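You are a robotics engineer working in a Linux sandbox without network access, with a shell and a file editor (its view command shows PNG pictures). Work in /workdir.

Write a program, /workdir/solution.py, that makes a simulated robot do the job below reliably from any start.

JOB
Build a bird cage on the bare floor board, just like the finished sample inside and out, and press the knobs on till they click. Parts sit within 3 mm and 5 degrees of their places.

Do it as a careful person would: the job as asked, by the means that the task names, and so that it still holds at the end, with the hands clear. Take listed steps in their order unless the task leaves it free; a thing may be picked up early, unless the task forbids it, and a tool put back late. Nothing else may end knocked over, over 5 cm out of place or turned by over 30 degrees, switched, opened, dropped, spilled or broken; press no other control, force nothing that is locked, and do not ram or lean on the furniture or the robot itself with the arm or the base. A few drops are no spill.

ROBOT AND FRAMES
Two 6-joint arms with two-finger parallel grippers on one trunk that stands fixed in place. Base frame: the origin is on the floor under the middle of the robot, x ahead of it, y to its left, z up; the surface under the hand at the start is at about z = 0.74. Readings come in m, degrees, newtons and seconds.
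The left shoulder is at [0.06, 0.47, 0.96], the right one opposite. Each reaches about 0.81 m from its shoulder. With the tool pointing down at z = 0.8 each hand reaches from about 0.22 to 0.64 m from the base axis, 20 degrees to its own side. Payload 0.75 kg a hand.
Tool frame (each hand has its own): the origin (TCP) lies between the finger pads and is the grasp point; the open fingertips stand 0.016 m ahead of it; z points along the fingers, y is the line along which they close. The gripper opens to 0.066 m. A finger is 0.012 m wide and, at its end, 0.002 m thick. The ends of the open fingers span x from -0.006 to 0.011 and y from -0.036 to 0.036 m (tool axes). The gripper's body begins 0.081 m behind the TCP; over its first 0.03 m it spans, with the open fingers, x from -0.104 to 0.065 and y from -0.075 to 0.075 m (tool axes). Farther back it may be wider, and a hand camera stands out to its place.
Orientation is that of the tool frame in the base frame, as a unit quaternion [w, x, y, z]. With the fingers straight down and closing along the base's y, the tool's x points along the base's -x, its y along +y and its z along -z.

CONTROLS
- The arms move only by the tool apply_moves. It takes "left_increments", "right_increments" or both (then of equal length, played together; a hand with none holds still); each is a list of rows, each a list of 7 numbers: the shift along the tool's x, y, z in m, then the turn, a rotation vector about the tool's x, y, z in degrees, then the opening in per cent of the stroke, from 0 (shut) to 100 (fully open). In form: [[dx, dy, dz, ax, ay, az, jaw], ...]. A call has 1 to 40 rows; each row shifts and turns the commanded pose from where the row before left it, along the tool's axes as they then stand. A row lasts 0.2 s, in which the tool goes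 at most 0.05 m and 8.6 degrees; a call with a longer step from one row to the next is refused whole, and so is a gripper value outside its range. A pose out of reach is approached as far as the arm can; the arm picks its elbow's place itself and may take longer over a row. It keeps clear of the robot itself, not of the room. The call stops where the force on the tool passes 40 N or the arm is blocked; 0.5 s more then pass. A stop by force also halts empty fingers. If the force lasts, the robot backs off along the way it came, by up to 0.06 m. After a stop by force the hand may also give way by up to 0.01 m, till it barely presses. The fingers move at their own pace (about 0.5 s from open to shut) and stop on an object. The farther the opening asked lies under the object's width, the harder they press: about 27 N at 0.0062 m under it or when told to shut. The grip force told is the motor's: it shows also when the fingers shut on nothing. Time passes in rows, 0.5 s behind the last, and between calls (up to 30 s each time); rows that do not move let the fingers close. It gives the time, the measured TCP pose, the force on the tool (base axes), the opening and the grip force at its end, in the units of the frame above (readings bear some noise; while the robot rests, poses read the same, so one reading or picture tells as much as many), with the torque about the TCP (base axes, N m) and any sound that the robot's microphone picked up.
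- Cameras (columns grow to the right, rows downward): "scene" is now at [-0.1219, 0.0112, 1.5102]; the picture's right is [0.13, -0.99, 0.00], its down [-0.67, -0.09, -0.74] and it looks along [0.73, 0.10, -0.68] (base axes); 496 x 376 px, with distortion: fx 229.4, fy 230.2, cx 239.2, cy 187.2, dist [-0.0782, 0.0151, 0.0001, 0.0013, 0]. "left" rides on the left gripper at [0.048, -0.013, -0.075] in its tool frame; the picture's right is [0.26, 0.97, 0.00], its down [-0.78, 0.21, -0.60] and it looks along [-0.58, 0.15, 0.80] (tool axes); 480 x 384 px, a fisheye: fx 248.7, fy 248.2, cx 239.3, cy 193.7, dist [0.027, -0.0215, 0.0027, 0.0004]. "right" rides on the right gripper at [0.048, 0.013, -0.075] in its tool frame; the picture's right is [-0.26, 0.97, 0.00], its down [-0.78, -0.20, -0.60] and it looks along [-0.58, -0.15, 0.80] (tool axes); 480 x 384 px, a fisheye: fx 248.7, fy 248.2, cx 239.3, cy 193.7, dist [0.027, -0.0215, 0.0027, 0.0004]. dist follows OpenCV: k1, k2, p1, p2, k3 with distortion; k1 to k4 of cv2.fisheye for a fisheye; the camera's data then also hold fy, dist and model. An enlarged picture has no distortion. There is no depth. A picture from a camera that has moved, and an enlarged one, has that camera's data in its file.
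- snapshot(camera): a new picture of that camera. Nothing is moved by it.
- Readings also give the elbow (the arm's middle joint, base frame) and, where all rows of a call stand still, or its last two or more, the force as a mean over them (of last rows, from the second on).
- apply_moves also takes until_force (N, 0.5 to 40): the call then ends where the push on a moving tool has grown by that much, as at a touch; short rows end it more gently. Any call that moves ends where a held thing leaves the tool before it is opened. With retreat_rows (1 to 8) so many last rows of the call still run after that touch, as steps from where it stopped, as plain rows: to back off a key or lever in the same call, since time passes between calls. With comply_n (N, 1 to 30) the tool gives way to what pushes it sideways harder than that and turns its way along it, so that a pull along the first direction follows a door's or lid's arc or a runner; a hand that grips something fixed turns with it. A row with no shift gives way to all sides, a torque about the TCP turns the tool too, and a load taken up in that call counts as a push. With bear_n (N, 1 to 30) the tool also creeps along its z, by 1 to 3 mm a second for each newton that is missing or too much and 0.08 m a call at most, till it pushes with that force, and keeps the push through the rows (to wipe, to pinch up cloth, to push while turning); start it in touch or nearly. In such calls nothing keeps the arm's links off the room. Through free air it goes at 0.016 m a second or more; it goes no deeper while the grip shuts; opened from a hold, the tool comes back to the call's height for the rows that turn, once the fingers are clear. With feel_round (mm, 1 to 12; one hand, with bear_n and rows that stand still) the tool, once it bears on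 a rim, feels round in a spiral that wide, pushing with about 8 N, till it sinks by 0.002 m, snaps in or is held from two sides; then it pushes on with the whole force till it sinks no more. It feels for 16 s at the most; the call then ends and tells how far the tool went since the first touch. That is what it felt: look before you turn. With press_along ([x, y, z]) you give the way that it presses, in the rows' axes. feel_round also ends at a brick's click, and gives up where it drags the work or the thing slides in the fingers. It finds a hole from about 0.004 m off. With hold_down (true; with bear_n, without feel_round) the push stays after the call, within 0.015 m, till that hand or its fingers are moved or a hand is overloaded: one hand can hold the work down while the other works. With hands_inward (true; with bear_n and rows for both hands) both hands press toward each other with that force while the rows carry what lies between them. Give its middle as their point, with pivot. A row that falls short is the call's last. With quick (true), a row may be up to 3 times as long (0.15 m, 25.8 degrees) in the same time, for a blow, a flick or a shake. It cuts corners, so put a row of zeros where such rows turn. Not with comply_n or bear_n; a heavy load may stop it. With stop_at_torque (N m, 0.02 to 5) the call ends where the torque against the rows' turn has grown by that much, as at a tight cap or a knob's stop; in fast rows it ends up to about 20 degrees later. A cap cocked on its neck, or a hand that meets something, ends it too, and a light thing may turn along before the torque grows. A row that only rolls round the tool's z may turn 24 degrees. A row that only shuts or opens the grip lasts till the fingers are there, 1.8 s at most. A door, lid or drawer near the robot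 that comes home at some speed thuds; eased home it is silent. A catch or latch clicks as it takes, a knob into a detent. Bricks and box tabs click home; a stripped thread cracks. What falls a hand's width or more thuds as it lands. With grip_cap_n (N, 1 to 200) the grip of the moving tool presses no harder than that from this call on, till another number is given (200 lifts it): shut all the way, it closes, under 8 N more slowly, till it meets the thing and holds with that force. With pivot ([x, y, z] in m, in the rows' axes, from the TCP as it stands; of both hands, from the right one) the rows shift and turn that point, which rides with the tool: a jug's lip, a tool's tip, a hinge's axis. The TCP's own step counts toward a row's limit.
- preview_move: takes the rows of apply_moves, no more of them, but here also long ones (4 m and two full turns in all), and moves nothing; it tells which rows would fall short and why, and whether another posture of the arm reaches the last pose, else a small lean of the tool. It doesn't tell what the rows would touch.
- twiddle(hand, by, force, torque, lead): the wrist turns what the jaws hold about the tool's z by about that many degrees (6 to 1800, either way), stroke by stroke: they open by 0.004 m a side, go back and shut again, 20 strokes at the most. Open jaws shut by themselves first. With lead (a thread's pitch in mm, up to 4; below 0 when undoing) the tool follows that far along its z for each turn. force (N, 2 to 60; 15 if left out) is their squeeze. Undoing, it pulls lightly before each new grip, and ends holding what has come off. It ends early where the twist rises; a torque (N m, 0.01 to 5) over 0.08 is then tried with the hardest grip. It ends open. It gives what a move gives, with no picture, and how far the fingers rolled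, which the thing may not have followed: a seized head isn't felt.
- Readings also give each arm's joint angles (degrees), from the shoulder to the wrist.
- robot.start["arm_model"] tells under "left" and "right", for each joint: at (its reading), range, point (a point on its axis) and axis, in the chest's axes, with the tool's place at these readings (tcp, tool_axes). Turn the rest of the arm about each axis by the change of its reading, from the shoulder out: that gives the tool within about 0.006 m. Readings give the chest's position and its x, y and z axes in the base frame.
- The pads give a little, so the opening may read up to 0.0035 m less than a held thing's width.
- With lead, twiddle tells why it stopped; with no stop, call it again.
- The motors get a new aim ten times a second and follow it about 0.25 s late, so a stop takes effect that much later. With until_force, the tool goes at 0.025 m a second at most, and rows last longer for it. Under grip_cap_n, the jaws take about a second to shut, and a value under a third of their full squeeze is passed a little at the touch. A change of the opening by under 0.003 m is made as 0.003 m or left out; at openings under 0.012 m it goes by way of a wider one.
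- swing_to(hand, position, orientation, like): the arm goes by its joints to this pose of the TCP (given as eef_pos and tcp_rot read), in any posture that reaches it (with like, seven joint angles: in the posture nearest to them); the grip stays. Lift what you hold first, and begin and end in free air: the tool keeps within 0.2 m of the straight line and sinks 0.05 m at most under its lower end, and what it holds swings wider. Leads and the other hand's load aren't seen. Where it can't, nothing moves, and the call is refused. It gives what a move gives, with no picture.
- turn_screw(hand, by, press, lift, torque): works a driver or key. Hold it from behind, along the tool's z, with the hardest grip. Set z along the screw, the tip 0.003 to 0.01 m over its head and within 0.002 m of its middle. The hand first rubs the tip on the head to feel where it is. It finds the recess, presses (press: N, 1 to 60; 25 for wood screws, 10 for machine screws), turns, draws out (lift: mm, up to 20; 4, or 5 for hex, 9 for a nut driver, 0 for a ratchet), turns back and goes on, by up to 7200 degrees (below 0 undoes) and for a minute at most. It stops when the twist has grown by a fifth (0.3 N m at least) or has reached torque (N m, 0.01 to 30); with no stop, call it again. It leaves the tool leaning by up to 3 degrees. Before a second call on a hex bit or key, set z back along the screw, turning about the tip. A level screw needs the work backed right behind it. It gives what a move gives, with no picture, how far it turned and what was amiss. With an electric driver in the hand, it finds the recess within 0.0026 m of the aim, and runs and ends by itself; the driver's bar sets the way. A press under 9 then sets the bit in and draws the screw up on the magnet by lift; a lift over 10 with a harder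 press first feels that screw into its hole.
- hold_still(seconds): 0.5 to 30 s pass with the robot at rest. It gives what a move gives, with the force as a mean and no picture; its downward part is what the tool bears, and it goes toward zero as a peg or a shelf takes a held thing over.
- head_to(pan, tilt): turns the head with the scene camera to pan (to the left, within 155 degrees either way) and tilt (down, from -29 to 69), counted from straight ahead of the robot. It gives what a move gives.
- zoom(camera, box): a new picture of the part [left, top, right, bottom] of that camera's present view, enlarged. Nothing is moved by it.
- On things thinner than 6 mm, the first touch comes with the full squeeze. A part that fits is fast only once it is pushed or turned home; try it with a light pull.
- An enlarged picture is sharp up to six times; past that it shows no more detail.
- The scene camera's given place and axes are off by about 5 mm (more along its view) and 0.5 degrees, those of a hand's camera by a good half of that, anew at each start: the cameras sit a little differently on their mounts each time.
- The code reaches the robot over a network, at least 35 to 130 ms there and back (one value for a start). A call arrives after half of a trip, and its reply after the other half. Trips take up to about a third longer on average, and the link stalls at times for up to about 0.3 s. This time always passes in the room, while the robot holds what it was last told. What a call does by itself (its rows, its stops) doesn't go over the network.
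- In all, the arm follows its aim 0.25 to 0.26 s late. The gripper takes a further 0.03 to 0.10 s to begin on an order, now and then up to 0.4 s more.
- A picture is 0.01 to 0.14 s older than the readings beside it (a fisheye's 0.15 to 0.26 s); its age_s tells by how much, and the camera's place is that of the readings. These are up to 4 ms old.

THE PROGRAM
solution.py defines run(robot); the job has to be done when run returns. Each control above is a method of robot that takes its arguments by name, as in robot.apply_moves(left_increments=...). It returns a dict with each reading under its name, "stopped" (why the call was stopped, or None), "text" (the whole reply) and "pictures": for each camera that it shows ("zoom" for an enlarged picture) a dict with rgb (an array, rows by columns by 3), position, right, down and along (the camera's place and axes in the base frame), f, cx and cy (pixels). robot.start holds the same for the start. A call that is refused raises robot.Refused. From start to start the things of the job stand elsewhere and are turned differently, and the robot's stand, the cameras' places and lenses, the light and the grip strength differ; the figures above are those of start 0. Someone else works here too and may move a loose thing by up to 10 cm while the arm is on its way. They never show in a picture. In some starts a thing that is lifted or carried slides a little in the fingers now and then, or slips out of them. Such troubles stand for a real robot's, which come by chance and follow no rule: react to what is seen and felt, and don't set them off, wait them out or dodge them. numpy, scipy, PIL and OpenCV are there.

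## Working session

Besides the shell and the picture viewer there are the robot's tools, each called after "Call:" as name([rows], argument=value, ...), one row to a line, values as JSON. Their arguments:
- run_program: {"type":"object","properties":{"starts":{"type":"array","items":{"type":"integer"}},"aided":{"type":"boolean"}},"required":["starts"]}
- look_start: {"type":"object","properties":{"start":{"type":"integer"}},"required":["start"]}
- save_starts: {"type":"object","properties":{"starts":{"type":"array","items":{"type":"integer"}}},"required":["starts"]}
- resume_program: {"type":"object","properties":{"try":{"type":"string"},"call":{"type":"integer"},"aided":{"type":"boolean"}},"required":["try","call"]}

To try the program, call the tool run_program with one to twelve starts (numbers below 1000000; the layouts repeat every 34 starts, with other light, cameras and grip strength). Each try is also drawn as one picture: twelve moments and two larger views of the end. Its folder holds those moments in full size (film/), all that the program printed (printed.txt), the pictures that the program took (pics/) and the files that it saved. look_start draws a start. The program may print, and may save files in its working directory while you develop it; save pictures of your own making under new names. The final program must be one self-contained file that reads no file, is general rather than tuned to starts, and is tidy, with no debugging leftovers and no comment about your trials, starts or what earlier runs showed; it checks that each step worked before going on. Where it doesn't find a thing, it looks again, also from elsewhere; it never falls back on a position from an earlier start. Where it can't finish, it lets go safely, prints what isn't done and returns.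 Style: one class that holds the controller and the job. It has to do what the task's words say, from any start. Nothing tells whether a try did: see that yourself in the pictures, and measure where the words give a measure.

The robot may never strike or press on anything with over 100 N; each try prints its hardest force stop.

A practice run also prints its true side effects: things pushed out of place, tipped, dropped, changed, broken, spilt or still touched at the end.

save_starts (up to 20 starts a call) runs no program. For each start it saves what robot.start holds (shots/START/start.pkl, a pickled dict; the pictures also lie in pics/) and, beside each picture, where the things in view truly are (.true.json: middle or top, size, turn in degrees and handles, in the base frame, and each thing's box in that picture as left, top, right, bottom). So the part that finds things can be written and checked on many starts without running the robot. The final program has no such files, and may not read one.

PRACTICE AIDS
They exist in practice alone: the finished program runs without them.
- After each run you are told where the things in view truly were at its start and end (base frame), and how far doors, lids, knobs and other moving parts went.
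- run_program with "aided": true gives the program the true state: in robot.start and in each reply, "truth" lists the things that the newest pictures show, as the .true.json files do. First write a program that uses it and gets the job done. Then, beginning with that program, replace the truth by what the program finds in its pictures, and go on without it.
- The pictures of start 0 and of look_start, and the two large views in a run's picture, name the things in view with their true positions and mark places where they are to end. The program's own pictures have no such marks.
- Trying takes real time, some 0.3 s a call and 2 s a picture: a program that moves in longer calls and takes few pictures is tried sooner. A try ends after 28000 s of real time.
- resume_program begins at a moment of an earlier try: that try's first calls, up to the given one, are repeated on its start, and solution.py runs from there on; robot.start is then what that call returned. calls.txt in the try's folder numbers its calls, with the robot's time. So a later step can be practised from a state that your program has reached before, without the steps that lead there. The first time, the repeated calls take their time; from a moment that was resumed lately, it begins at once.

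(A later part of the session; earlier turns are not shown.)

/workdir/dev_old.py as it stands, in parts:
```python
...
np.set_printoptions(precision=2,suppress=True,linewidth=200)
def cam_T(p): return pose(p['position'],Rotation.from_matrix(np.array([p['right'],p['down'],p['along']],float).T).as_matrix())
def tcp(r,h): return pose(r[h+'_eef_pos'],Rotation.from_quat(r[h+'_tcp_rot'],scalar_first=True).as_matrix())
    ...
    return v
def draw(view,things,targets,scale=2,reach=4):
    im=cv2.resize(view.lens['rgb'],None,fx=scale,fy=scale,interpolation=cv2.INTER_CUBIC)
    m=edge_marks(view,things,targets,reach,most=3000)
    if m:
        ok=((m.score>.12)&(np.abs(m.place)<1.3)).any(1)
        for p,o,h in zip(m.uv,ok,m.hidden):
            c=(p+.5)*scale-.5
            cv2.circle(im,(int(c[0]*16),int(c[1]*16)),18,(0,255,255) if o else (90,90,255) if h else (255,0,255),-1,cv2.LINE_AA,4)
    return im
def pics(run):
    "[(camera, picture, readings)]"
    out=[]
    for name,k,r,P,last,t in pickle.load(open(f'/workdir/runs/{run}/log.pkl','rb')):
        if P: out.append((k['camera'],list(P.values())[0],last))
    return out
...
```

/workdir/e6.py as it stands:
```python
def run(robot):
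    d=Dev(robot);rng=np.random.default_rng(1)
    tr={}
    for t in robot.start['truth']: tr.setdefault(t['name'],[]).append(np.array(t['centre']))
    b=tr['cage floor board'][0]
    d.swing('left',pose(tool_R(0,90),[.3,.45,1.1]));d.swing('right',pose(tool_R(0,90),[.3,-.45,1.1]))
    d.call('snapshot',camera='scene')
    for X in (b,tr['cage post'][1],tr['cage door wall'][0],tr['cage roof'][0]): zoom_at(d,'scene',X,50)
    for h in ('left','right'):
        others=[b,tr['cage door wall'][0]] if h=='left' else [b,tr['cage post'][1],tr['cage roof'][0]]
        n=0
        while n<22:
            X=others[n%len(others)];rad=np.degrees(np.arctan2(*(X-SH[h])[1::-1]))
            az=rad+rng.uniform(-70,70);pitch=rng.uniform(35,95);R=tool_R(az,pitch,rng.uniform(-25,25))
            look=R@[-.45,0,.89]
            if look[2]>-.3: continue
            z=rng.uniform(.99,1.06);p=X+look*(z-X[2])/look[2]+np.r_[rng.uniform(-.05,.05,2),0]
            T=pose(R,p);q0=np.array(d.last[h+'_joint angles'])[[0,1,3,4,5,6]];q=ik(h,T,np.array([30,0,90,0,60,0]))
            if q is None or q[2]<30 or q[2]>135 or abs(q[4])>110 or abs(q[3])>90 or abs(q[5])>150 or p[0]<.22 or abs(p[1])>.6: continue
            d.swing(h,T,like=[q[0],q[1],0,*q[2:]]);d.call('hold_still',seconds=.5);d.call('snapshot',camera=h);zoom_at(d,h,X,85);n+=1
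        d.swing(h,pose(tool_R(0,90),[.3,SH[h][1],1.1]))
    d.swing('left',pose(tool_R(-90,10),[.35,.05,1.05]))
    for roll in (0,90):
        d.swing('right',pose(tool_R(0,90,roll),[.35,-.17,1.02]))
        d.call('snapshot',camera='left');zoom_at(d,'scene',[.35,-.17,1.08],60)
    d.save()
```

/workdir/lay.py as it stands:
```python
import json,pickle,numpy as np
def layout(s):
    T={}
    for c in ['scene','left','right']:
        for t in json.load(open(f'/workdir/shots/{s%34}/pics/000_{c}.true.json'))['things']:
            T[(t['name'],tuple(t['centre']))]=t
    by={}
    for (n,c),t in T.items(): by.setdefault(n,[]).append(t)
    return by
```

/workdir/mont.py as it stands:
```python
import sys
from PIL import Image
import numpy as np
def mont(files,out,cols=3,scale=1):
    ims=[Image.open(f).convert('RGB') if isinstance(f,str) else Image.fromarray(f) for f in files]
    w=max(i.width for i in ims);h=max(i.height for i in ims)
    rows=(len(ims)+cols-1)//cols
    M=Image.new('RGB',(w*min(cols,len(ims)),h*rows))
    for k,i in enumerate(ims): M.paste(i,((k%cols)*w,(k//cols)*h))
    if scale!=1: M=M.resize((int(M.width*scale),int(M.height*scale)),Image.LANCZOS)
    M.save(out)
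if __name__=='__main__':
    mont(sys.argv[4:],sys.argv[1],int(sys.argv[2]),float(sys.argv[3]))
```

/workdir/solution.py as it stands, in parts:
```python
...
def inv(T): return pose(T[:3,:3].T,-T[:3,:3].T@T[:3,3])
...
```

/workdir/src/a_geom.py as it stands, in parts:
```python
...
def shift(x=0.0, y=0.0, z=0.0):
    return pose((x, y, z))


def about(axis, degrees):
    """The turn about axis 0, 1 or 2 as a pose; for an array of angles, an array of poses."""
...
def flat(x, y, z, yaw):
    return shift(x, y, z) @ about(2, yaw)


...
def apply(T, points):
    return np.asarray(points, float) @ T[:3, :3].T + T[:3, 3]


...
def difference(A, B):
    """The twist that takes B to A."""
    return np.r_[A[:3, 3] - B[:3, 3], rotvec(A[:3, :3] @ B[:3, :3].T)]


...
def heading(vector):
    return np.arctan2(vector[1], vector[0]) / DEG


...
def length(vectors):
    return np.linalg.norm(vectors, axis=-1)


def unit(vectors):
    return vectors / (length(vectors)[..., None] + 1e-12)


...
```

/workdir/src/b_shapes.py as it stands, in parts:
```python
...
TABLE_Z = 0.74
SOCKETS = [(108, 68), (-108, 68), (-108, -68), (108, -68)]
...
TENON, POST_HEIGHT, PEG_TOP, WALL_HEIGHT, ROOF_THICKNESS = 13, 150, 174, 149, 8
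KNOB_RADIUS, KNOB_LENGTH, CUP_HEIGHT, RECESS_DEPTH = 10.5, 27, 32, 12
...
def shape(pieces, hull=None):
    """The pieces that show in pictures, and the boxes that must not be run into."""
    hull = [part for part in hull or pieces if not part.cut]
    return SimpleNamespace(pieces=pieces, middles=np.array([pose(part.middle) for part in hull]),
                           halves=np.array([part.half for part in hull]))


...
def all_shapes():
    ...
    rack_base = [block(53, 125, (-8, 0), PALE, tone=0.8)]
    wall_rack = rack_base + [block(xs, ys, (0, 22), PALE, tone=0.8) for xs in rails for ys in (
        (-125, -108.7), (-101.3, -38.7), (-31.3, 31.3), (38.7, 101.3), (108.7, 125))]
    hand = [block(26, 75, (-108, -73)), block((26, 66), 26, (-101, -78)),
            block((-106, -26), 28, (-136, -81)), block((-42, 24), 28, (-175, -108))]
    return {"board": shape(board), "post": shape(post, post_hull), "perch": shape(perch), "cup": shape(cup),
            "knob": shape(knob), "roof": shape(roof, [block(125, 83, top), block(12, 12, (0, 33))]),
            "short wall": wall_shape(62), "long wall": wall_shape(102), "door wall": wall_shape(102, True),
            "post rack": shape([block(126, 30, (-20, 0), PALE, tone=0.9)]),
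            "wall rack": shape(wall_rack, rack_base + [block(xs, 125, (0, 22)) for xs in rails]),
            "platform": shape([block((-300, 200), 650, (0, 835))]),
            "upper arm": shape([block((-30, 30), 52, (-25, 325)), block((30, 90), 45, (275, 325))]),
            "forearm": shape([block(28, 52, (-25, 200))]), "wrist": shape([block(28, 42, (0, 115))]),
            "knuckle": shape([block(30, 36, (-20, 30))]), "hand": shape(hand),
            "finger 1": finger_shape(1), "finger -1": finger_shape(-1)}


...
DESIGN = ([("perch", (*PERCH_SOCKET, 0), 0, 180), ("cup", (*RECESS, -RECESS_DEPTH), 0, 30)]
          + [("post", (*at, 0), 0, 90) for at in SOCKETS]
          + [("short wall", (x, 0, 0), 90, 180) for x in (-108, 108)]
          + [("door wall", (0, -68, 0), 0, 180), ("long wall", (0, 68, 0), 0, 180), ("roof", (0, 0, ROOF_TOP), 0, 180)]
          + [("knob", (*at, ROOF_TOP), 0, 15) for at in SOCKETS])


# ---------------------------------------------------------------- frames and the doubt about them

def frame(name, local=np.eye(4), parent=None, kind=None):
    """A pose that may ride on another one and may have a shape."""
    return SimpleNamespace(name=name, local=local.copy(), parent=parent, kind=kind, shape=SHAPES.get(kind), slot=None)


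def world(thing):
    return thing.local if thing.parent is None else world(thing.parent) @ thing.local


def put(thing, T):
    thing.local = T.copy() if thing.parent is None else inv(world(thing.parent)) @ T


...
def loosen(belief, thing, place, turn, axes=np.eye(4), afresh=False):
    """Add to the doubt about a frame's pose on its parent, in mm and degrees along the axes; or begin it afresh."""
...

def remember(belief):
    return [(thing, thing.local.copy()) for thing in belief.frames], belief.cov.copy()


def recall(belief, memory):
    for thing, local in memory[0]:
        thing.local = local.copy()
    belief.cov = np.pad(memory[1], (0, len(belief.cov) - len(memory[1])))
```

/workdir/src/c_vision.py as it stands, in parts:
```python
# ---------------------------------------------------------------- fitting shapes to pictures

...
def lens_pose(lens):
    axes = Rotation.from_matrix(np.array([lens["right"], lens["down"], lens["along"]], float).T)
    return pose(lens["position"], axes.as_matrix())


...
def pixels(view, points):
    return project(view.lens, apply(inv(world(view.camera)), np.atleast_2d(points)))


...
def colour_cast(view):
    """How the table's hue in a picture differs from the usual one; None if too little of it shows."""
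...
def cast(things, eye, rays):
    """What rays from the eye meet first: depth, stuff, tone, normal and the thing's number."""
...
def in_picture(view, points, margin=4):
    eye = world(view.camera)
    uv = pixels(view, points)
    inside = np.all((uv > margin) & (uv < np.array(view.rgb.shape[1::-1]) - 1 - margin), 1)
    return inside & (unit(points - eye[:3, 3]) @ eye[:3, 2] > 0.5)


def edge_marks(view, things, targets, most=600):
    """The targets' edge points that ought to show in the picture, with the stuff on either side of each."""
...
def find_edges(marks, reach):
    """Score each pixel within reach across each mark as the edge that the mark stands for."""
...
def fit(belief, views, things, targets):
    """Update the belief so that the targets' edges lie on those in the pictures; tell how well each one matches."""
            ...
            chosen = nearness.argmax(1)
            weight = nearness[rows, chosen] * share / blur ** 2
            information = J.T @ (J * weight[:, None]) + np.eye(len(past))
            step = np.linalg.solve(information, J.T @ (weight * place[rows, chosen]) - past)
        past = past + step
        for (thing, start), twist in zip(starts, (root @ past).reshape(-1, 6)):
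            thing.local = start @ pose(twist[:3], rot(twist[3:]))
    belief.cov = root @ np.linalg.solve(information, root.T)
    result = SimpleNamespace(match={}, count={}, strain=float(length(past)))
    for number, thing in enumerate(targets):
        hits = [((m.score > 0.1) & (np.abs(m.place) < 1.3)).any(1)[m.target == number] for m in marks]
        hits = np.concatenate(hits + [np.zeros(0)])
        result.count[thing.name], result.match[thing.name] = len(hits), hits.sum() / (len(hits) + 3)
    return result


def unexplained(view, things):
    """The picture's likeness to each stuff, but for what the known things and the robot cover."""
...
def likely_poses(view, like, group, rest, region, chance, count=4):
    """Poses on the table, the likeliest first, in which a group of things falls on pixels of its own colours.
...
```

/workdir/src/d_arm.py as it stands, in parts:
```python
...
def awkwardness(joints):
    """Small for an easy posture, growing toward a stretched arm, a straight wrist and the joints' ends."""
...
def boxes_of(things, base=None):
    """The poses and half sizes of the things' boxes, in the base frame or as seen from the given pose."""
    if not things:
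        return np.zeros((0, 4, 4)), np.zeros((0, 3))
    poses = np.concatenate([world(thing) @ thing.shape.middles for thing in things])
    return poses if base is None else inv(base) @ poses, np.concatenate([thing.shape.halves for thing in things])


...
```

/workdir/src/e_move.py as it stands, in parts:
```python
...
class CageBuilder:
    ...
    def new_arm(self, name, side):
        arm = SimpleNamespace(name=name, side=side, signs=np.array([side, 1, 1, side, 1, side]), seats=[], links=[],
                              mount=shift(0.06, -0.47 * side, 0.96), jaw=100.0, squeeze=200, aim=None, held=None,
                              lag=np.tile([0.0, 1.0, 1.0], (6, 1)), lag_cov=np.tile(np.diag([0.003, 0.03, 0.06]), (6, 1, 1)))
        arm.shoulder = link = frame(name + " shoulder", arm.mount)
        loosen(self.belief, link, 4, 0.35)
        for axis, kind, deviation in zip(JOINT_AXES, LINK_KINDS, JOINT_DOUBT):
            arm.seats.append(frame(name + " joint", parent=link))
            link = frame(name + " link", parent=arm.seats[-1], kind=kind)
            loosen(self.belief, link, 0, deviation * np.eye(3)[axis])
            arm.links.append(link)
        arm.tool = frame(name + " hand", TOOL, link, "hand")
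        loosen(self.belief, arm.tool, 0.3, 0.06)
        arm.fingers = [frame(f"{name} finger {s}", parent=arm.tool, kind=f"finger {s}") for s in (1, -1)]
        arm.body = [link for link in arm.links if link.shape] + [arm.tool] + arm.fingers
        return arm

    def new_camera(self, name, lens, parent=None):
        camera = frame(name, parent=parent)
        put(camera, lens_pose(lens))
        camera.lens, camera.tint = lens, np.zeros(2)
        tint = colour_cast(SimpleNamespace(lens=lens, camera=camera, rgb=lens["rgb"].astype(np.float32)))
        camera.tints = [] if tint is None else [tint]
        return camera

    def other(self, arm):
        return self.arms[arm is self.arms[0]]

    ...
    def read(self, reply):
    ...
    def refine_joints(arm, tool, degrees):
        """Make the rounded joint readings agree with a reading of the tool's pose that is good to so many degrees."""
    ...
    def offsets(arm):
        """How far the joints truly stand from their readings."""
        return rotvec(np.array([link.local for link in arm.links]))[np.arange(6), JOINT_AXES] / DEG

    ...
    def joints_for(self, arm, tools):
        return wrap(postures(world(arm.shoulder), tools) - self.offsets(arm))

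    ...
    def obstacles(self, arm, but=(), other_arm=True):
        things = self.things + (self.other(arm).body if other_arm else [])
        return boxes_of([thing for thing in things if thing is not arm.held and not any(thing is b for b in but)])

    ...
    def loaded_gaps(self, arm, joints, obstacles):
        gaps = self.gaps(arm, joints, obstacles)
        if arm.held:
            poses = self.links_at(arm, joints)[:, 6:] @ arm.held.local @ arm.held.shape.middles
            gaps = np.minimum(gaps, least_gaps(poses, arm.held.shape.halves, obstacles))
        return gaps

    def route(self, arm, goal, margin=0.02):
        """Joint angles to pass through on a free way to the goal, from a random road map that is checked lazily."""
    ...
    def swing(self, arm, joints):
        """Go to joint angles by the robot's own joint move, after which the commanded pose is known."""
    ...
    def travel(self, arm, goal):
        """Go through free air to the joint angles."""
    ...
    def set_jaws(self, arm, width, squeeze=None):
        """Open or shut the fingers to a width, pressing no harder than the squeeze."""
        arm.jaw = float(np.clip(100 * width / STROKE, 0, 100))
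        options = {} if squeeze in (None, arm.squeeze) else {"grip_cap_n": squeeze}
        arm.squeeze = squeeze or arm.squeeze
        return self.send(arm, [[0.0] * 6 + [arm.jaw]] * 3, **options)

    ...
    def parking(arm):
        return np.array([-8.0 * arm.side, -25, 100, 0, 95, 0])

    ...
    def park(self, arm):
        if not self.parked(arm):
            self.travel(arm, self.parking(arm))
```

```bash
cd /workdir && python3 - <<'E'
s=open('src/e_move.py').read()
s=s.replace('''        for axis, kind, deviation in zip(JOINT_AXES, LINK_KINDS, JOINT_DOUBT):
            arm.seats.append(frame(name + " joint", parent=link))
            link = frame(name + " link", parent=arm.seats[-1], kind=kind)''','''        for k, (axis, kind, deviation) in enumerate(zip(JOINT_AXES, LINK_KINDS, JOINT_DOUBT)):
            arm.seats.append(frame(f"{name} joint {k}", parent=link))
            link = frame(f"{name} link {k}", parent=arm.seats[-1], kind=kind)''')
s=s.replace("aim=None, held=None,","aim=None,\n                              adrift=True, held=None,")
s=s.replace("thing is not arm.held and not any(thing is b for b in but)","thing is not arm.held and thing not in but")
s=s.replace('''        camera.lens, camera.tint = lens, np.zeros(2)
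        tint = colour_cast(SimpleNamespace(lens=lens, camera=camera, rgb=lens["rgb"].astype(np.float32)))
        camera.tints = [] if tint is None else [tint]
        return camera
''','''        camera.lens, camera.tint, camera.tints = lens, np.zeros(2), []
        self.view_of(camera, lens)
        return camera
''')
open('src/e_move.py','w').write(s)
s=open('src/b_shapes.py').read()
s=s.replace('''

# ---------------------------------------------------------------- frames and''','''# What the racks hold, and how each loose thing rests on the table.
RACKED = {"post rack": [("perch", (-100, 0, 0), 0)] + [("post", (x, 0, 0), 0) for x in (-50, 0, 50, 100)],
          "wall rack": [(kind, (0, y, 0), 0) for kind, y in
                        (("short wall", -105), ("short wall", -35), ("door wall", 35), ("long wall", 105))]}
RESTS = {kind: shift(z=TABLE_Z + height * MM) for kind, height in
         (("board", 20), ("post rack", 20), ("wall rack", 8), ("roof", ROOF_THICKNESS), ("cup", 0))}
RESTS["knob"] = shift(-KNOB_LENGTH / 2 * MM, 0, TABLE_Z + KNOB_RADIUS * MM) @ about(1, 90)
WORK_AREA = np.array([(0.2, -0.72), (1.0, 0.72)])


# ---------------------------------------------------------------- frames and''')
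s=s.replace("for at in SOCKETS])\n# What","for at in SOCKETS])\n# What")
s=s.replace('''def remember(belief):''','''def corners(things):
    """The corners of the things' boxes."""
    signs = np.array(list(itertools.product((-1, 1), repeat=3)))
    return np.vstack([apply(world(thing) @ T, signs * half) for thing in things
                      for T, half in zip(thing.shape.middles, thing.shape.halves)])


def centre(thing):
    return corners([thing]).mean(0)


def remember(belief):''')
open('src/b_shapes.py','w').write(s)
s=open('src/c_vision.py').read()
s=s.replace('''    result = SimpleNamespace(match={}, count={}, strain=float(length(past)))
    for number, thing in enumerate(targets):
        hits = [((m.score > 0.1) & (np.abs(m.place) < 1.3)).any(1)[m.target == number] for m in marks]
        hits = np.concatenate(hits + [np.zeros(0)])
        result.count[thing.name], result.match[thing.name] = len(hits), hits.sum() / (len(hits) + 3)
    return result
''','''    hits, target = np.zeros(0), np.zeros(0, int)
    if marks:
        hits = np.any((score > 0.1) & (np.abs(place - (J @ step)[:, None]) < 1.2), 1)
        target = np.concatenate([m.target for m in marks])
    return SimpleNamespace(match={t.name: hits[target == k].sum() / (np.sum(target == k) + 3) for k, t in enumerate(targets)},
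                           count={t.name: np.sum(target == k) for k, t in enumerate(targets)},
                           overall=hits.sum() / (len(hits) + 10), strain=float(length(past)))
''')
open('src/c_vision.py','w').write(s)
E
cat > src/f_look.py <<'E'
    # ------------------------------------------------------------ looking

    def scenery(self):
        return self.things + self.arms[0].body + self.arms[1].body

    @staticmethod
    def view_of(camera, lens):
        view = SimpleNamespace(lens=lens, camera=camera, rgb=lens["rgb"].astype(np.float32))
        tint = colour_cast(view) if len(camera.tints) < 9 else None
        if tint is not None:
            camera.tints.append(tint)
            camera.tint = np.median(camera.tints, 0)
        return view

    def picture(self, camera, points=None, margin=0.02):
        """A new view, enlarged round the points where that gains something."""
        whole = SimpleNamespace(lens=camera.lens, camera=camera)
        size, half = np.array(camera.lens["rgb"].shape[1::-1]), np.inf
        if points is not None:
            uv = np.clip(pixels(whole, points), 0, size)
            spare = margin * camera.lens["f"] / length(np.mean(points, 0) - world(camera)[:3, 3])
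            half = max(np.ptp(uv, axis=0).max() / 2 + spare, 40)
        if half < 135:
            middle = np.clip((uv.min(0) + uv.max(0)) / 2, half, size - half)
            box = np.r_[middle - half, middle + half].astype(int).tolist()
            lens = self.call("zoom", camera=camera.name, box=box)["pictures"]["zoom"]
        else:
            lens = self.call("snapshot", camera=camera.name)["pictures"][camera.name]
        for arm in self.arms:
            if arm.camera is camera:
                self.refine_joints(arm, lens_pose(lens) @ inv(arm.bracket), 0.02)
        return self.view_of(camera, lens)

    def shows(self, camera, points, but=()):
        """The share of the points that a camera sees, through the given things if need be."""
        whole = SimpleNamespace(lens=camera.lens, camera=camera, rgb=camera.lens["rgb"])
        eye = world(camera)[:3, 3]
        depth = cast([thing for thing in self.scenery() if thing not in but], eye, unit(points - eye)).depth
        return np.mean(in_picture(whole, points, 15) & (depth > length(points - eye) - 0.012))

    def match(self, views, targets, least=0.42):
        """Fit the targets to the views; the belief stays as it was unless the first of them matches well."""
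        memory = remember(self.belief)
        result = fit(self.belief, views, self.scenery(), targets)
        result.good = result.match[targets[0].name] > least and result.strain < 7
        if not result.good:
            recall(self.belief, memory)
        return result

    def best_of(self, group, poses, views, place, turn, anchors=(), least=0.42):
        """Try poses for the first of a group of things, each with so much doubt, and keep the one that fits best."""
        lead, best = group[0], None
        loosen(self.belief, lead, 0, 0)
        memory = remember(self.belief)
        for T in poses:
            put(lead, T)
            loosen(self.belief, lead, place, turn, afresh=True)
            result = fit(self.belief, views, self.scenery(), [*group, *anchors])
            counts = np.array([result.count[thing.name] for thing in group])
            worth = counts @ [result.match[thing.name] for thing in group] / (counts.sum() + 8)
            if worth > least:
                least, best = worth, remember(self.belief)
            recall(self.belief, memory)
        if best:
            recall(self.belief, best)
        return least if best else 0

    def viewpoints(self, arm, points, distance, preference=None, but=(), keep_off=None):
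        """Joint angles, the best first, from which the hand's camera sees the points well."""
        count, middle = 3000, points.mean(0)
        turns = (about(2, self.chance.uniform(-180, 180, count)) @ about(1, self.chance.uniform(110, 175, count))
                 @ about(2, self.chance.uniform(-180, 180, count)))
        ways, ranges = turns[:, :3, 2].copy(), distance * self.chance.uniform(1, 1.5, count)
        eyes = middle - ways * ranges[:, None]
        tools = turns @ about(1, 20) @ about(0, -5 * arm.side)
        tools[:, :3, 3] = eyes - tools[:, :3, :3] @ arm.camera.local[:3, 3]
        joints = self.joints_for(arm, tools)[:, 0]
        cost = awkwardness(joints) + 0.7 * length((joints - arm.joints) * JOINT_SWEEP) + 2 * ranges / distance
        cost = np.nan_to_num(cost + (preference(ways, joints) if preference else 0), nan=np.inf, posinf=np.inf)
        order = [k for k in np.argsort(cost)[:500] if np.isfinite(cost[k])]
        obstacles = self.obstacles(arm)
        if keep_off is not None:
            obstacles = [np.concatenate(pair) for pair in zip(obstacles, keep_off)]
        order = np.array(order, int)[self.loaded_gaps(arm, joints[order], obstacles) > 0.03][:40] if order else []
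        if not len(order):
            return []
        blockers = [thing for thing in self.things + self.other(arm).body if thing not in but]
        for k in order:
            depth = cast(blockers, eyes[k], unit(points - eyes[k])).depth
            cost[k] += 5 * np.mean(depth < length(points - eyes[k]) - 0.012)
        return joints[order[np.argsort(cost[order])]]

    def go_to_see(self, arm, points, distance=0.2, **wishes):
        for joints in self.viewpoints(arm, points, distance, **wishes)[:3]:
            if self.route(arm, joints) is not None:
                self.travel(arm, joints)
                return True
        return False

    # ------------------------------------------------------------ finding the things

    def new_group(self, kind, name, riders=()):
        """A thing that rests on the table, with those that ride on it; its place is still unknown."""
        group = [frame(name, RESTS[kind], kind=kind)]
        for k, (sort, place, yaw, *_) in enumerate(riders):
            group.append(frame(f"{sort} {k + 1} of the {name}", flat(*np.multiply(place, MM), yaw), group[0], sort))
        return group

    def find(self, group, views, region=WORK_AREA):
        """Look for a group of things on the table, and keep it among the known things only if it is found."""
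        self.things = [thing for thing in self.things if thing not in group]
        lead, others = group[0], self.scenery()
        small = np.ptp(corners(group), axis=0).max() < 0.08
        self.things += group
        for view in views:
            poses = likely_poses(view, unexplained(view, others), group, RESTS[lead.kind], region, self.chance)
            doubts = ((4, 4, 0), (0, 0, 25)) if small else ((7, 7, 0), (0, 0, 4))
            if self.best_of(group, poses, [view], *doubts):
                return True
        self.things = [thing for thing in self.things if thing not in group]
        return False

    def table_views(self):
        """The head's views of the whole table, and of its right, middle and left."""
        if not self.head:
            self.call("head_to", pan=0, tilt=48)
            self.head = self.new_camera("scene", self.call("snapshot", camera="scene")["pictures"]["scene"])
            loosen(self.belief, self.head, (5, 5, 8), 0.5, world(self.head))
        spans = [(-0.5, 0.55)] + [(y - 0.2, y + 0.2) for y in (-0.36, 0.0, 0.36)]
        return [self.picture(self.head, np.array([(x, y, TABLE_Z) for x in (0.25, 0.85) for y in span]), 0) for span in spans]

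    def survey(self):
        views = self.table_views()
        groups = [self.new_group("board", "board"), self.new_group("board", "sample", DESIGN),
                  self.new_group("post rack", "post rack", RACKED["post rack"]),
                  self.new_group("wall rack", "wall rack", RACKED["wall rack"]), self.new_group("roof", "roof")]
        for group in groups:
            if not self.find(group, views[:1]):
                print("not found", group[0].name)
        for group in groups:
            if group[0] in self.things:
                self.match([self.picture(self.head, corners(group))], group, 0)
        small = [self.new_group("cup", "cup")] + [self.new_group("knob", f"knob {k + 1}") for k in range(4)]
        for group in small:
            if not self.find(group, views[1:]):
                print("not found", group[0].name)
        self.board = groups[0][0]

    def calibrate(self, arm):
        """Find how the camera sits on the hand, and then the joints' errors from views of the known things."""
        views, shapes = [], []
        for width in (0.02, STROKE):
            self.set_jaws(arm, width)
            self.match([self.picture(arm.camera)], arm.fingers, 0.3)
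        visited = [arm.joints]
        for _ in range(4):
            def novelty(ways, joints):
                return -np.minimum(length((joints[:, None] - visited) * (2, 1, 1, 1, 1, 0.5)).min(1), 90) / 30
            targets = [self.board] + [thing for thing in self.things if thing.name.split(" of the ")[-1].endswith(("rack", "roof", "sample"))]
            if self.go_to_see(arm, corners([self.board]), 0.28, preference=novelty):
                visited.append(arm.joints)
                self.match([self.picture(arm.camera)], targets)
        self.park(arm)

E
cat > src/z_dev.py <<'E'

import pickle, time, io, base64, zlib, sys
np.set_printoptions(precision=2, suppress=True, linewidth=200)
_fit = fit
LOG = []
VERBOSE = [True]
def short(n): return n.replace(' of the ', '/').replace(' rack', 'R').replace('sample', 'S')
def overlay(view, things, targets, scale=1.5):
    im = cv2.resize(view.lens['rgb'], None, fx=scale, fy=scale, interpolation=cv2.INTER_CUBIC)
    m = edge_marks(view, things, targets, most=1500)
    if m:
        find_edges(m, 4); ok = ((m.score > .1) & (np.abs(m.place) < 1.3)).any(1)
        for p, o in zip(m.uv, ok):
            c = (p + .5) * scale - .5
            cv2.circle(im, (int(c[0] * 16), int(c[1] * 16)), 12, (0, 255, 255) if o else (255, 0, 255), -1, cv2.LINE_AA, 4)
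    return im
class Dev(CageBuilder):
    n = 0; calls = 0
    def call(self, control, **a):
        r = super().call(control, **a); self.calls += 1
        if r.get('stopped'): print('  STOP', self.calls, control, r['stopped'])
        return r
    def note(self, tag, views, targets, text):
        self.n += 1
        print(f'  [{self.n}@{self.calls}] {tag}', '+'.join(v.camera.name for v in views), text)
        ims = [overlay(v, self.scenery(), targets) for v in views]; H = max(i.shape[0] for i in ims)
        cv2.imwrite(f'v{self.n:03d}.jpg', np.hstack([np.pad(i, ((0, H - i.shape[0]), (0, 0), (0, 0))) for i in ims])[..., ::-1], [1, 88])
    def match(self, views, targets, *a, **k):
        before = world(targets[0]).copy(); t = time.process_time()
        r = super().match(views, targets, *a, **k)
        d = difference(world(targets[0]), before)
        self.note('match', views, targets, ('ok ' if r.good else 'BAD ') + ' '.join(f'{short(x.name)}:{r.match[x.name]:.2f}/{r.count[x.name]}' for x in targets[:3]) + f' all {r.overall:.2f} strain {r.strain:.1f} moved {d[:3]/MM} {d[3:]/DEG} {time.process_time()-t:.1f}s')
        return r
    def best_of(self, group, poses, views, *a, **k):
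        t = time.process_time(); r = super().best_of(group, poses, views, *a, **k)
        self.note('best_of', views, group, f'{short(group[0].name)} n={len(poses)} worth {r:.2f} at {centre(group[0])/MM} {time.process_time()-t:.1f}s')
        return r
    def report(self):
        for a in self.arms: print(a.name, 'offsets', self.offsets(a), 'mount', difference(a.camera.local, a.bracket)[:3] / MM, 'lag', a.lag[:, 2])
    def dump(self, name):
        r, self.robot = self.robot, None
        pickle.dump(self.__dict__, open(name, 'wb')); self.robot = r
E
cat > src/run1.py <<'E'
def run(robot):
    d = Dev(robot); t=time.time()
    for a in d.arms: d.swing(a, d.parking(a))
    d.survey()
    d.dump('s0.pkl')
    for a in d.arms: d.calibrate(a)
    d.report()
    for t in d.things:
        if 'of the' not in t.name: print(t.name, world(t)[:3,3]/MM, round(heading(world(t)[:2,2 if t.kind=='knob' else 0]),1))
    d.dump('s1.pkl')
E
cat > mk.sh <<'E'
#!/bin/bash
# mk.sh runfile : dev build
cd /workdir; cat src/[a-h]_*.py src/z_dev.py "$@" > solution.py && python3 -m py_compile solution.py
E
chmod +x mk.sh; ./mk.sh src/run1.py
```

```text
(no output)
```

Call:
run_program(starts=[0])

```text
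start 0: the program ran to its end; ended at 81 s after 40 calls; force stops 0; side effects: none; picture: runs/012_start0/film.png
truly, at the start (base frame, m): cage floor board middle [0.523, 0.126, 0.75], turned 91.0 degrees; cage post middle [0.352, -0.177, 0.84], turned -89.0 degrees; cage post middle [0.353, -0.227, 0.84], turned -89.0 degrees; cage post middle [0.354, -0.277, 0.84], turned -89.0 degrees; cage post middle [0.355, -0.327, 0.84], turned -89.0 degrees; short cage wall middle [0.458, 0.393, 0.822], turned -68.0 degrees; short cage wall middle [0.523, 0.42, 0.822], turned -68.0 degrees; cage door wall middle [0.587, 0.446, 0.822], turned -68.0 degrees; long cage wall middle [0.652, 0.472, 0.822], turned -68.0 degrees; bird perch middle [0.351, -0.127, 0.788], turned -89.0 degrees; seed cup middle [0.439, -0.093, 0.756], turned -95.0 degrees; cage roof middle [0.523, -0.326, 0.76], turned 77.0 degrees; corner knob middle [0.281, 0.193, 0.75], turned -108.0 degrees; corner knob middle [0.262, -0.024, 0.75], turned -94.0 degrees; corner knob middle [0.373, 0.426, 0.75], turned 6.0 degrees; corner knob middle [0.289, -0.181, 0.75], turned -85.0 degrees
truly, at the end (base frame, m): cage floor board middle [0.523, 0.126, 0.75], turned 91.0 degrees; cage post middle [0.352, -0.177, 0.84], turned -89.0 degrees; cage post middle [0.353, -0.227, 0.84], turned -89.0 degrees; cage post middle [0.354, -0.277, 0.84], turned -89.0 degrees; cage post middle [0.355, -0.327, 0.84], turned -89.0 degrees; short cage wall middle [0.458, 0.393, 0.822], turned -68.0 degrees; short cage wall middle [0.523, 0.42, 0.822], turned -68.0 degrees; cage door wall middle [0.587, 0.446, 0.822], turned -68.0 degrees; long cage wall middle [0.652, 0.472, 0.822], turned -68.0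 degrees; bird perch middle [0.351, -0.127, 0.788], turned -89.0 degrees; seed cup middle [0.439, -0.093, 0.756], turned -95.0 degrees; cage roof middle [0.523, -0.326, 0.76], turned 77.0 degrees; corner knob middle [0.281, 0.193, 0.75], turned -108.0 degrees; corner knob middle [0.262, -0.024, 0.75], turned -94.0 degrees; corner knob middle [0.373, 0.426, 0.75], turned 6.0 degrees; corner knob middle [0.289, -0.181, 0.75], turned -85.0 degrees
0.00 at [  0.    0.  750.5] 0.1s
not found knob 2
  [16@13] best_of scene knob 3 n=0 worth 0.00 at [  0.    0.  750.5] 0.0s
  [17@13] best_of scene knob 3 n=4 worth 0.69 at [277.95 201.43 750.5 ] 0.1s
  [18@13] best_of scene knob 4 n=0 worth 0.00 at [  0.    0.  750.5] 0.0s
  [19@13] best_of scene knob 4 n=4 worth 0.73 at [255.14 -15.47 750.5 ] 0.1s
  [20@15] match left ok left finger 1:0.46/75 left finger -1:0.00/0 all 0.42 strain 1.5 moved [0. 0. 0.] [0. 0. 0.] 0.0s
  [21@17] match left ok left finger 1:0.56/77 left finger -1:0.00/67 all 0.29 strain 0.9 moved [0. 0. 0.] [0. 0. 0.] 0.0s
  [22@19] match left ok board:0.93/399 S:0.84/123 perch 1/S:0.00/0 all 0.81 strain 4.2 moved [-0.21  0.13  0.  ] [ 0. -0. -0.] 0.4s
  [23@21] match left BAD board:0.07/461 S:0.69/164 perch 1/S:0.36/22 all 0.48 strain 5.1 moved [0. 0. 0.] [0. 0. 0.] 0.3s
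  [24@23] match left ok board:0.65/381 S:0.84/111 perch 1/S:0.25/1 all 0.71 strain 5.7 moved [-1.33 -0.32 -0.  ] [-0.    0.    0.45] 0.3s
  [25@26] match left ok board:0.71/188 S:0.81/168 perch 1/S:0.50/3 all 0.75 strain 5.9 moved [ 1.29 -0.61  0.  ] [-0.   -0.   -0.29] 0.2s
  [26@29] match right BAD right finger 1:0.00/0 right finger -1:0.68/69 all 0.62 strain 1.9 moved [0. 0. 0.] [0. 0. 0.] 0.0s
  [27@31] match right BAD right finger 1:0.21/75 right finger -1:0.90/83 all 0.55 strain 0.7 moved [0. 0. 0.] [0. 0. 0.] 0.0s
  [28@33] match right ok board:0.62/426 S:0.70/159 perch 1/S:0.00/0 all 0.64 strain 3.1 moved [ 0.53  0.18 -0.  ] [-0.    0.    0.09] 0.4s
  [29@35] match right ok board:0.84/310 S:0.81/156 perch 1/S:0.00/5 all 0.74 strain 2.9 moved [ 0.45  0.28 -0.  ] [-0.   0.   0.2] 0.4s
  [30@37] match right ok board:0.81/342 S:0.92/115 perch 1/S:0.00/0 all 0.76 strain 2.1 moved [ 0.02  0.03 -0.  ] [ 0.    0.   -0.01] 0.2s
  [31@39] match right ok board:0.70/299 S:0.71/67 perch 1/S:0.50/23 all 0.67 strain 4.9 moved [0.27 0.26 0.  ] [0.   0.   0.11] 0.3s
left offsets [-0.2   1.03 -0.97  1.08  1.48 -3.26] mount [ 1.52 -4.26  2.02] lag [1.03 0.96 1.   0.82 0.97 0.83]
right offsets [ 0.2  -0.44 -0.09 -0.15 -2.19  5.01] mount [ 0.89  2.99 -4.08] lag [1.02 0.94 1.02 0.93 0.82 0.71]
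platform [0. 0. 0.] 0.0
board [508.48 132.72 760.  ] 91.1
sample [805. 159. 760.] -101.6
post rack [ 351.55 -219.86  760.  ] -88.9
wall rack [548.86 441.3  748.  ] -67.7
roof [ 520.87 -319.58  748.  ] 77.0
cup [434.87 -86.52 740.  ] 159.6
knob 1 [ 283.59 -161.33  750.5 ] -85.2
knob 3 [275.44 212.43 750.5 ] -88.7
knob 4 [257.51  -4.75 750.5 ] -90.5
```

```bash
cd /workdir && head -22 runs/012_start0/printed.txt; python3 - <<'E'
from mont import mont
mont([f'runs/012_start0/v{i:03d}.jpg' for i in (11,12,13,15,20,21,22,23,24,25,27,28)],'m.png',4,0.62)
E
```

```text
  [1@8] best_of scene board n=4 worth 0.82 at [568.87 131.33 750.  ] 0.1s
  [2@8] best_of scene S n=4 worth 0.63 at [768.76 162.96 750.  ] 0.4s
  [3@8] best_of scene postR n=4 worth 0.68 at [ 354.32 -223.55  750.  ] 0.2s
  [4@8] best_of scene wallR n=4 worth 0.77 at [557.14 435.86 754.  ] 0.2s
  [5@8] best_of scene roof n=4 worth 0.89 at [ 524.96 -324.61  754.25] 0.1s
  [6@9] match scene ok board:0.86/289 all 0.84 strain 3.6 moved [-2.02 -1.23 -0.  ] [-0.   0.   0.1] 0.0s
  [7@10] match scene ok S:0.88/162 perch 1/S:0.75/64 cup 2/S:0.08/45 all 0.77 strain 6.1 moved [-2.34 -1.18 -0.  ] [ 0.   -0.   -0.14] 0.2s
  [8@11] match scene BAD postR:0.95/277 perch 1/postR:0.91/117 post 2/postR:0.86/161 all 0.87 strain 7.5 moved [0. 0. 0.] [0. 0. 0.] 0.1s
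  [9@12] match scene BAD wallR:0.86/164 short wall 1/wallR:0.92/255 short wall 2/wallR:0.86/366 all 0.89 strain 8.7 moved [0. 0. 0.] [0. 0. 0.] 0.1s
  [10@13] match scene ok roof:0.88/310 all 0.87 strain 3.8 moved [-2.32 -0.78  0.  ] [ 0.    0.   -0.13] 0.0s
  [11@13] best_of scene cup n=4 worth 0.77 at [434.36 -90.   756.  ] 0.1s
  [12@13] best_of scene knob 1 n=4 worth 0.68 at [ 283.85 -175.18  750.5 ] 0.1s
  [13@13] best_of scene knob 2 n=0 worth 0.00 at [  0.    0.  750.5] 0.0s
  [14@13] best_of scene knob 2 n=4 worth 0.00 at [  0.    0.  750.5] 0.1s
  [15@13] best_of scene knob 2 n=4 worth 0.00 at [  0.    0.  750.5] 0.1s
not found knob 2
  [16@13] best_of scene knob 3 n=0 worth 0.00 at [  0.    0.  750.5] 0.0s
  [17@13] best_of scene knob 3 n=4 worth 0.69 at [277.95 201.43 750.5 ] 0.1s
  [18@13] best_of scene knob 4 n=0 worth 0.00 at [  0.    0.  750.5] 0.0s
  [19@13] best_of scene knob 4 n=4 worth 0.73 at [255.14 -15.47 750.5 ] 0.1s
  [20@15] match left ok left finger 1:0.46/75 left finger -1:0.00/0 all 0.42 strain 1.5 moved [0. 0. 0.] [0. 0. 0.] 0.0s
  [21@17] match left ok left finger 1:0.56/77 left finger -1:0.00/67 all 0.29 strain 0.9 moved [0. 0. 0.] [0. 0. 0.] 0.0s
```

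View /workdir/m.png

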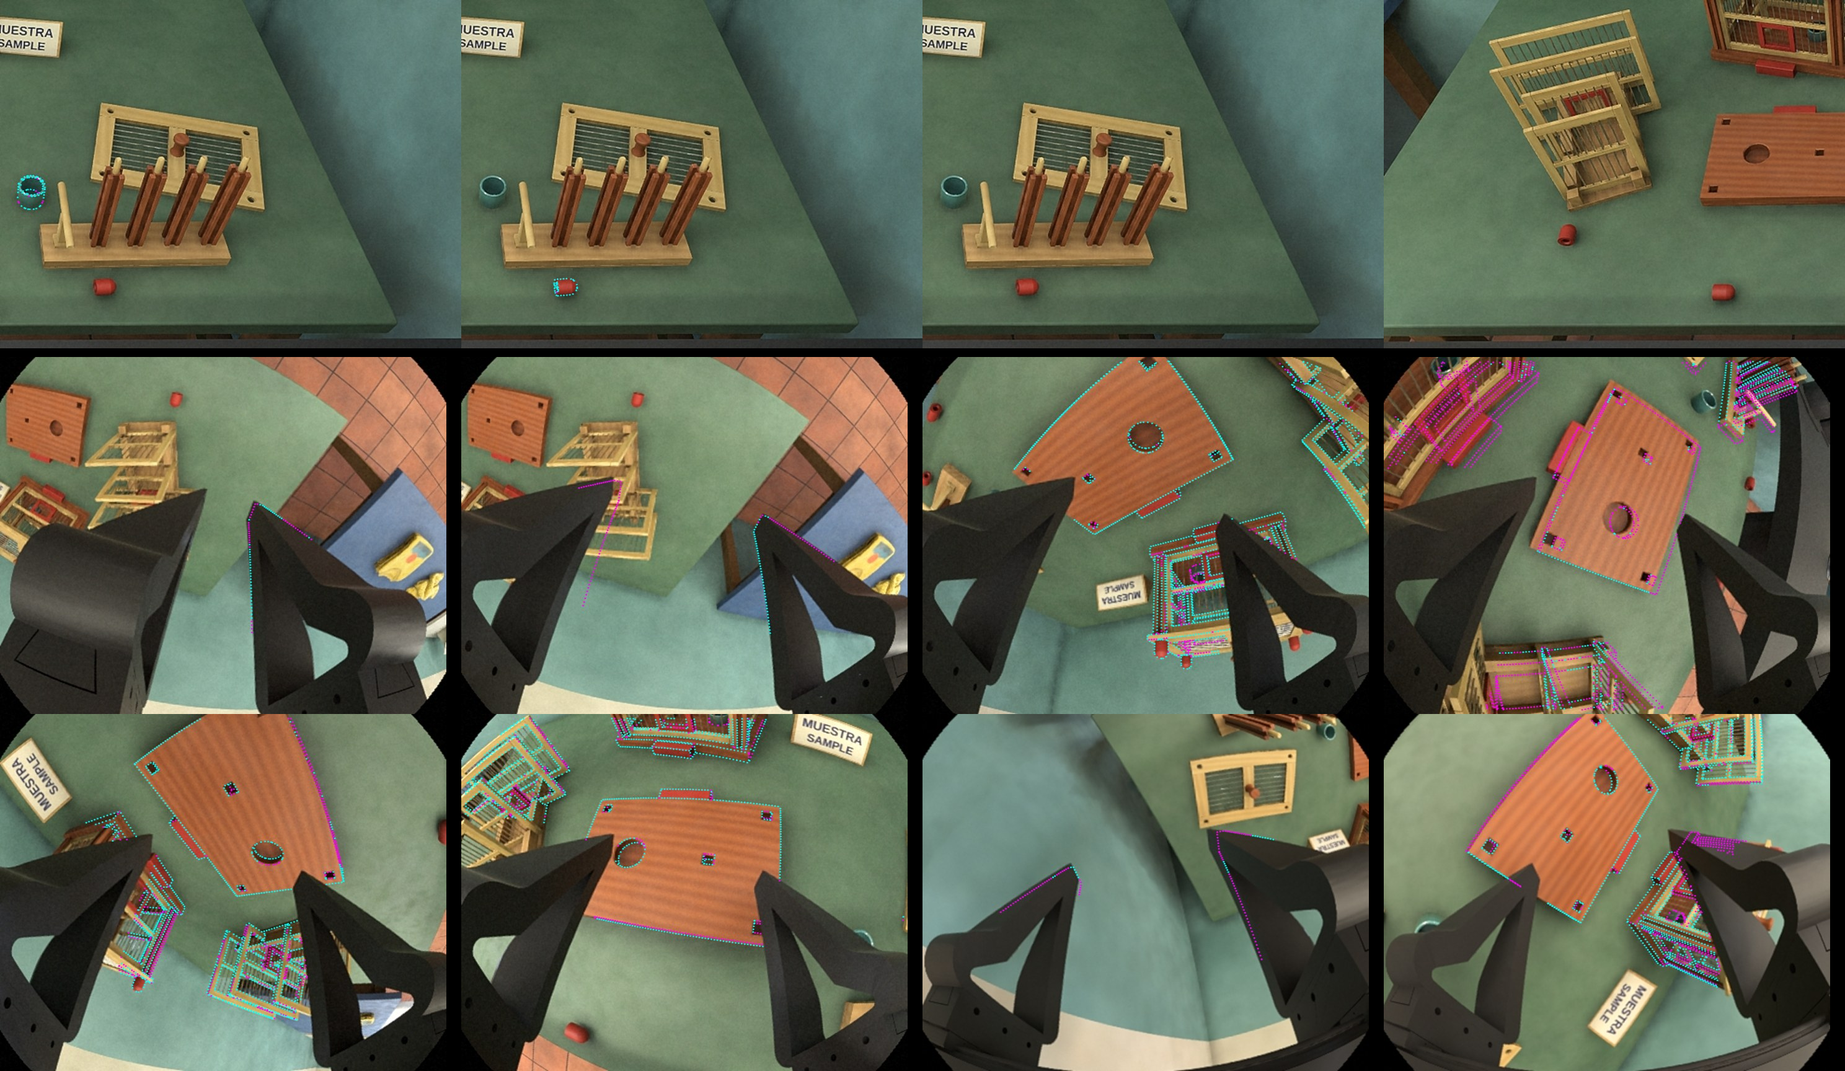

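```bash
cd /workdir && cat > dev.py <<'E'
import pickle,sys,time,glob,json
exec(''.join(open(f).read() for f in sorted(glob.glob('/workdir/src/[a-h]_*.py'))+['/workdir/src/z_dev.py']))
from lay import layout
from mont import mont
_src=open('/workdir/dev_old.py').read()
exec(_src[_src.index('def cam_T'):_src.index('def draw(')]);exec(_src[_src.index('def pics('):])
class Refused(Exception): pass
def offline(s,cls=None):
    return (cls or CageBuilder)(SimpleNamespace(start=pickle.load(open(f'/workdir/shots/{s}/start.pkl','rb')),Refused=Refused))
def load(path,cls=None):
    d=(cls or CageBuilder).__new__(cls or CageBuilder);d.__dict__.update(pickle.load(open(path,'rb')))
    for t in d.scenery(): t.shape=SHAPES.get(t.kind)
    return d
def draw_boxes(im,view,things,scale,col=(255,255,0)):
    for T,h in zip(*boxes_of(things)):
        C=np.array(list(itertools.product(*zip(-h,h))))
        for i in range(8):
            for j in(1,2,4):
                if not i&j:
                    X=apply(T,np.linspace(C[i],C[i|j],8));k=in_picture(view,X,-200)
                    if k.all(): cv2.polylines(im,[(((pixels(view,X)+.5)*scale-.5)*16).astype(np.int32)],False,col,1,cv2.LINE_AA,4)
    return im
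E
python3 - <<'E'
from dev import *
M=pickle.load(open('mounts.pkl','rb'));print(M)
ims=[]
for s in (0,5,17):
    d=offline(s)
    for a in d.arms:
        v=d.view_of(a.camera,d.robot.start['pictures'][a.name])
        r=fit(d.belief,[v],d.scenery(),a.fingers)
        print(s,a.name,r,a.camera.local[:3,3]/MM, a.bracket[:3,3]/MM)
        ims.append(overlay(v,d.scenery(),a.fingers,1.3))
mont(ims,'m.png',3,1)
E
```

```text
{(0, 'left'): array([[ 0.26, -0.77, -0.58,  0.05],
       [ 0.97,  0.21,  0.15, -0.01],
       [ 0.  , -0.6 ,  0.8 , -0.07],
       [ 0.  ,  0.  ,  0.  ,  1.  ]]), (0, 'right'): array([[-0.26, -0.77, -0.58,  0.05],
       [ 0.97, -0.21, -0.15,  0.02],
       [-0.  , -0.6 ,  0.8 , -0.08],
       [ 0.  ,  0.  ,  0.  ,  1.  ]]), (5, 'left'): array([[ 0.26, -0.77, -0.58,  0.05],
       [ 0.97,  0.2 ,  0.16, -0.02],
       [-0.01, -0.6 ,  0.8 , -0.08],
       [ 0.  ,  0.  ,  0.  ,  1.  ]]), (5, 'right'): array([[-0.26, -0.78, -0.57,  0.04],
       [ 0.97, -0.21, -0.15,  0.01],
       [-0.  , -0.59,  0.8 , -0.07],
       [ 0.  ,  0.  ,  0.  ,  1.  ]]), (17, 'left'): array([[ 0.26, -0.78, -0.58,  0.05],
       [ 0.97,  0.2 ,  0.16, -0.01],
       [-0.  , -0.6 ,  0.8 , -0.07],
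       [ 0.  ,  0.  ,  0.  ,  1.  ]]), (17, 'right'): array([[-0.26, -0.77, -0.58,  0.04],
       [ 0.97, -0.21, -0.15,  0.01],
       [-0.  , -0.6 ,  0.8 , -0.06],
       [ 0.  ,  0.  ,  0.  ,  1.  ]])}
0 left namespace(match={'left finger 1': np.float64(0.5977011494252874), 'left finger -1': np.float64(0.45121951219512196)}, count={'left finger 1': np.int64(84), 'left finger -1': np.int64(79)}, overall=np.float64(0.5144508670520231), strain=1.2667986222399352) [ 47.93 -13.39 -68.7 ] [ 48.46 -12.19 -74.23]
0 right namespace(match={'right finger 1': np.float64(0.37681159420289856), 'right finger -1': np.float64(0.810126582278481)}, count={'right finger 1': np.int64(66), 'right finger -1': np.int64(76)}, overall=np.float64(0.5921052631578947), strain=1.1356584882098406) [ 48.92  14.33 -77.13] [ 48.54  12.24 -73.67]
5 left namespace(match={'left finger 1': np.float64(0.42168674698795183), 'left finger -1': np.float64(0.48)}, count={'left finger 1': np.int64(80), 'left finger -1': np.int64(72)}, overall=np.float64(0.4382716049382716), strain=1.739030664139025) [ 49.11 -13.42 -72.72] [ 48.05 -13.27 -74.24]
5 right namespace(match={'right finger 1': np.float64(0.44047619047619047), 'right finger -1': np.float64(0.9555555555555556)}, count={'right finger 1': np.int64(81), 'right finger -1': np.int64(87)}, overall=np.float64(0.6910112359550562), strain=1.548578827970435) [ 44.41  11.09 -68.61] [ 48.15  13.31 -73.71]
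17 left namespace(match={'left finger 1': np.float64(0.4897959183673469), 'left finger -1': np.float64(0.5443037974683544)}, count={'left finger 1': np.int64(46), 'left finger -1': np.int64(76)}, overall=np.float64(0.5075757575757576), strain=1.3889442168357562) [ 47.67 -11.6  -70.74] [ 48.55 -12.35 -73.98]
17 right namespace(match={'right finger 1': np.float64(0.26881720430107525), 'right finger -1': np.float64(0.7604166666666666)}, count={'right finger 1': np.int64(90), 'right finger -1': np.int64(93)}, overall=np.float64(0.5077720207253886), strain=2.5212616006410715) [ 41.92   9.62 -63.73] [ 48.78  12.3  -73.52]
```

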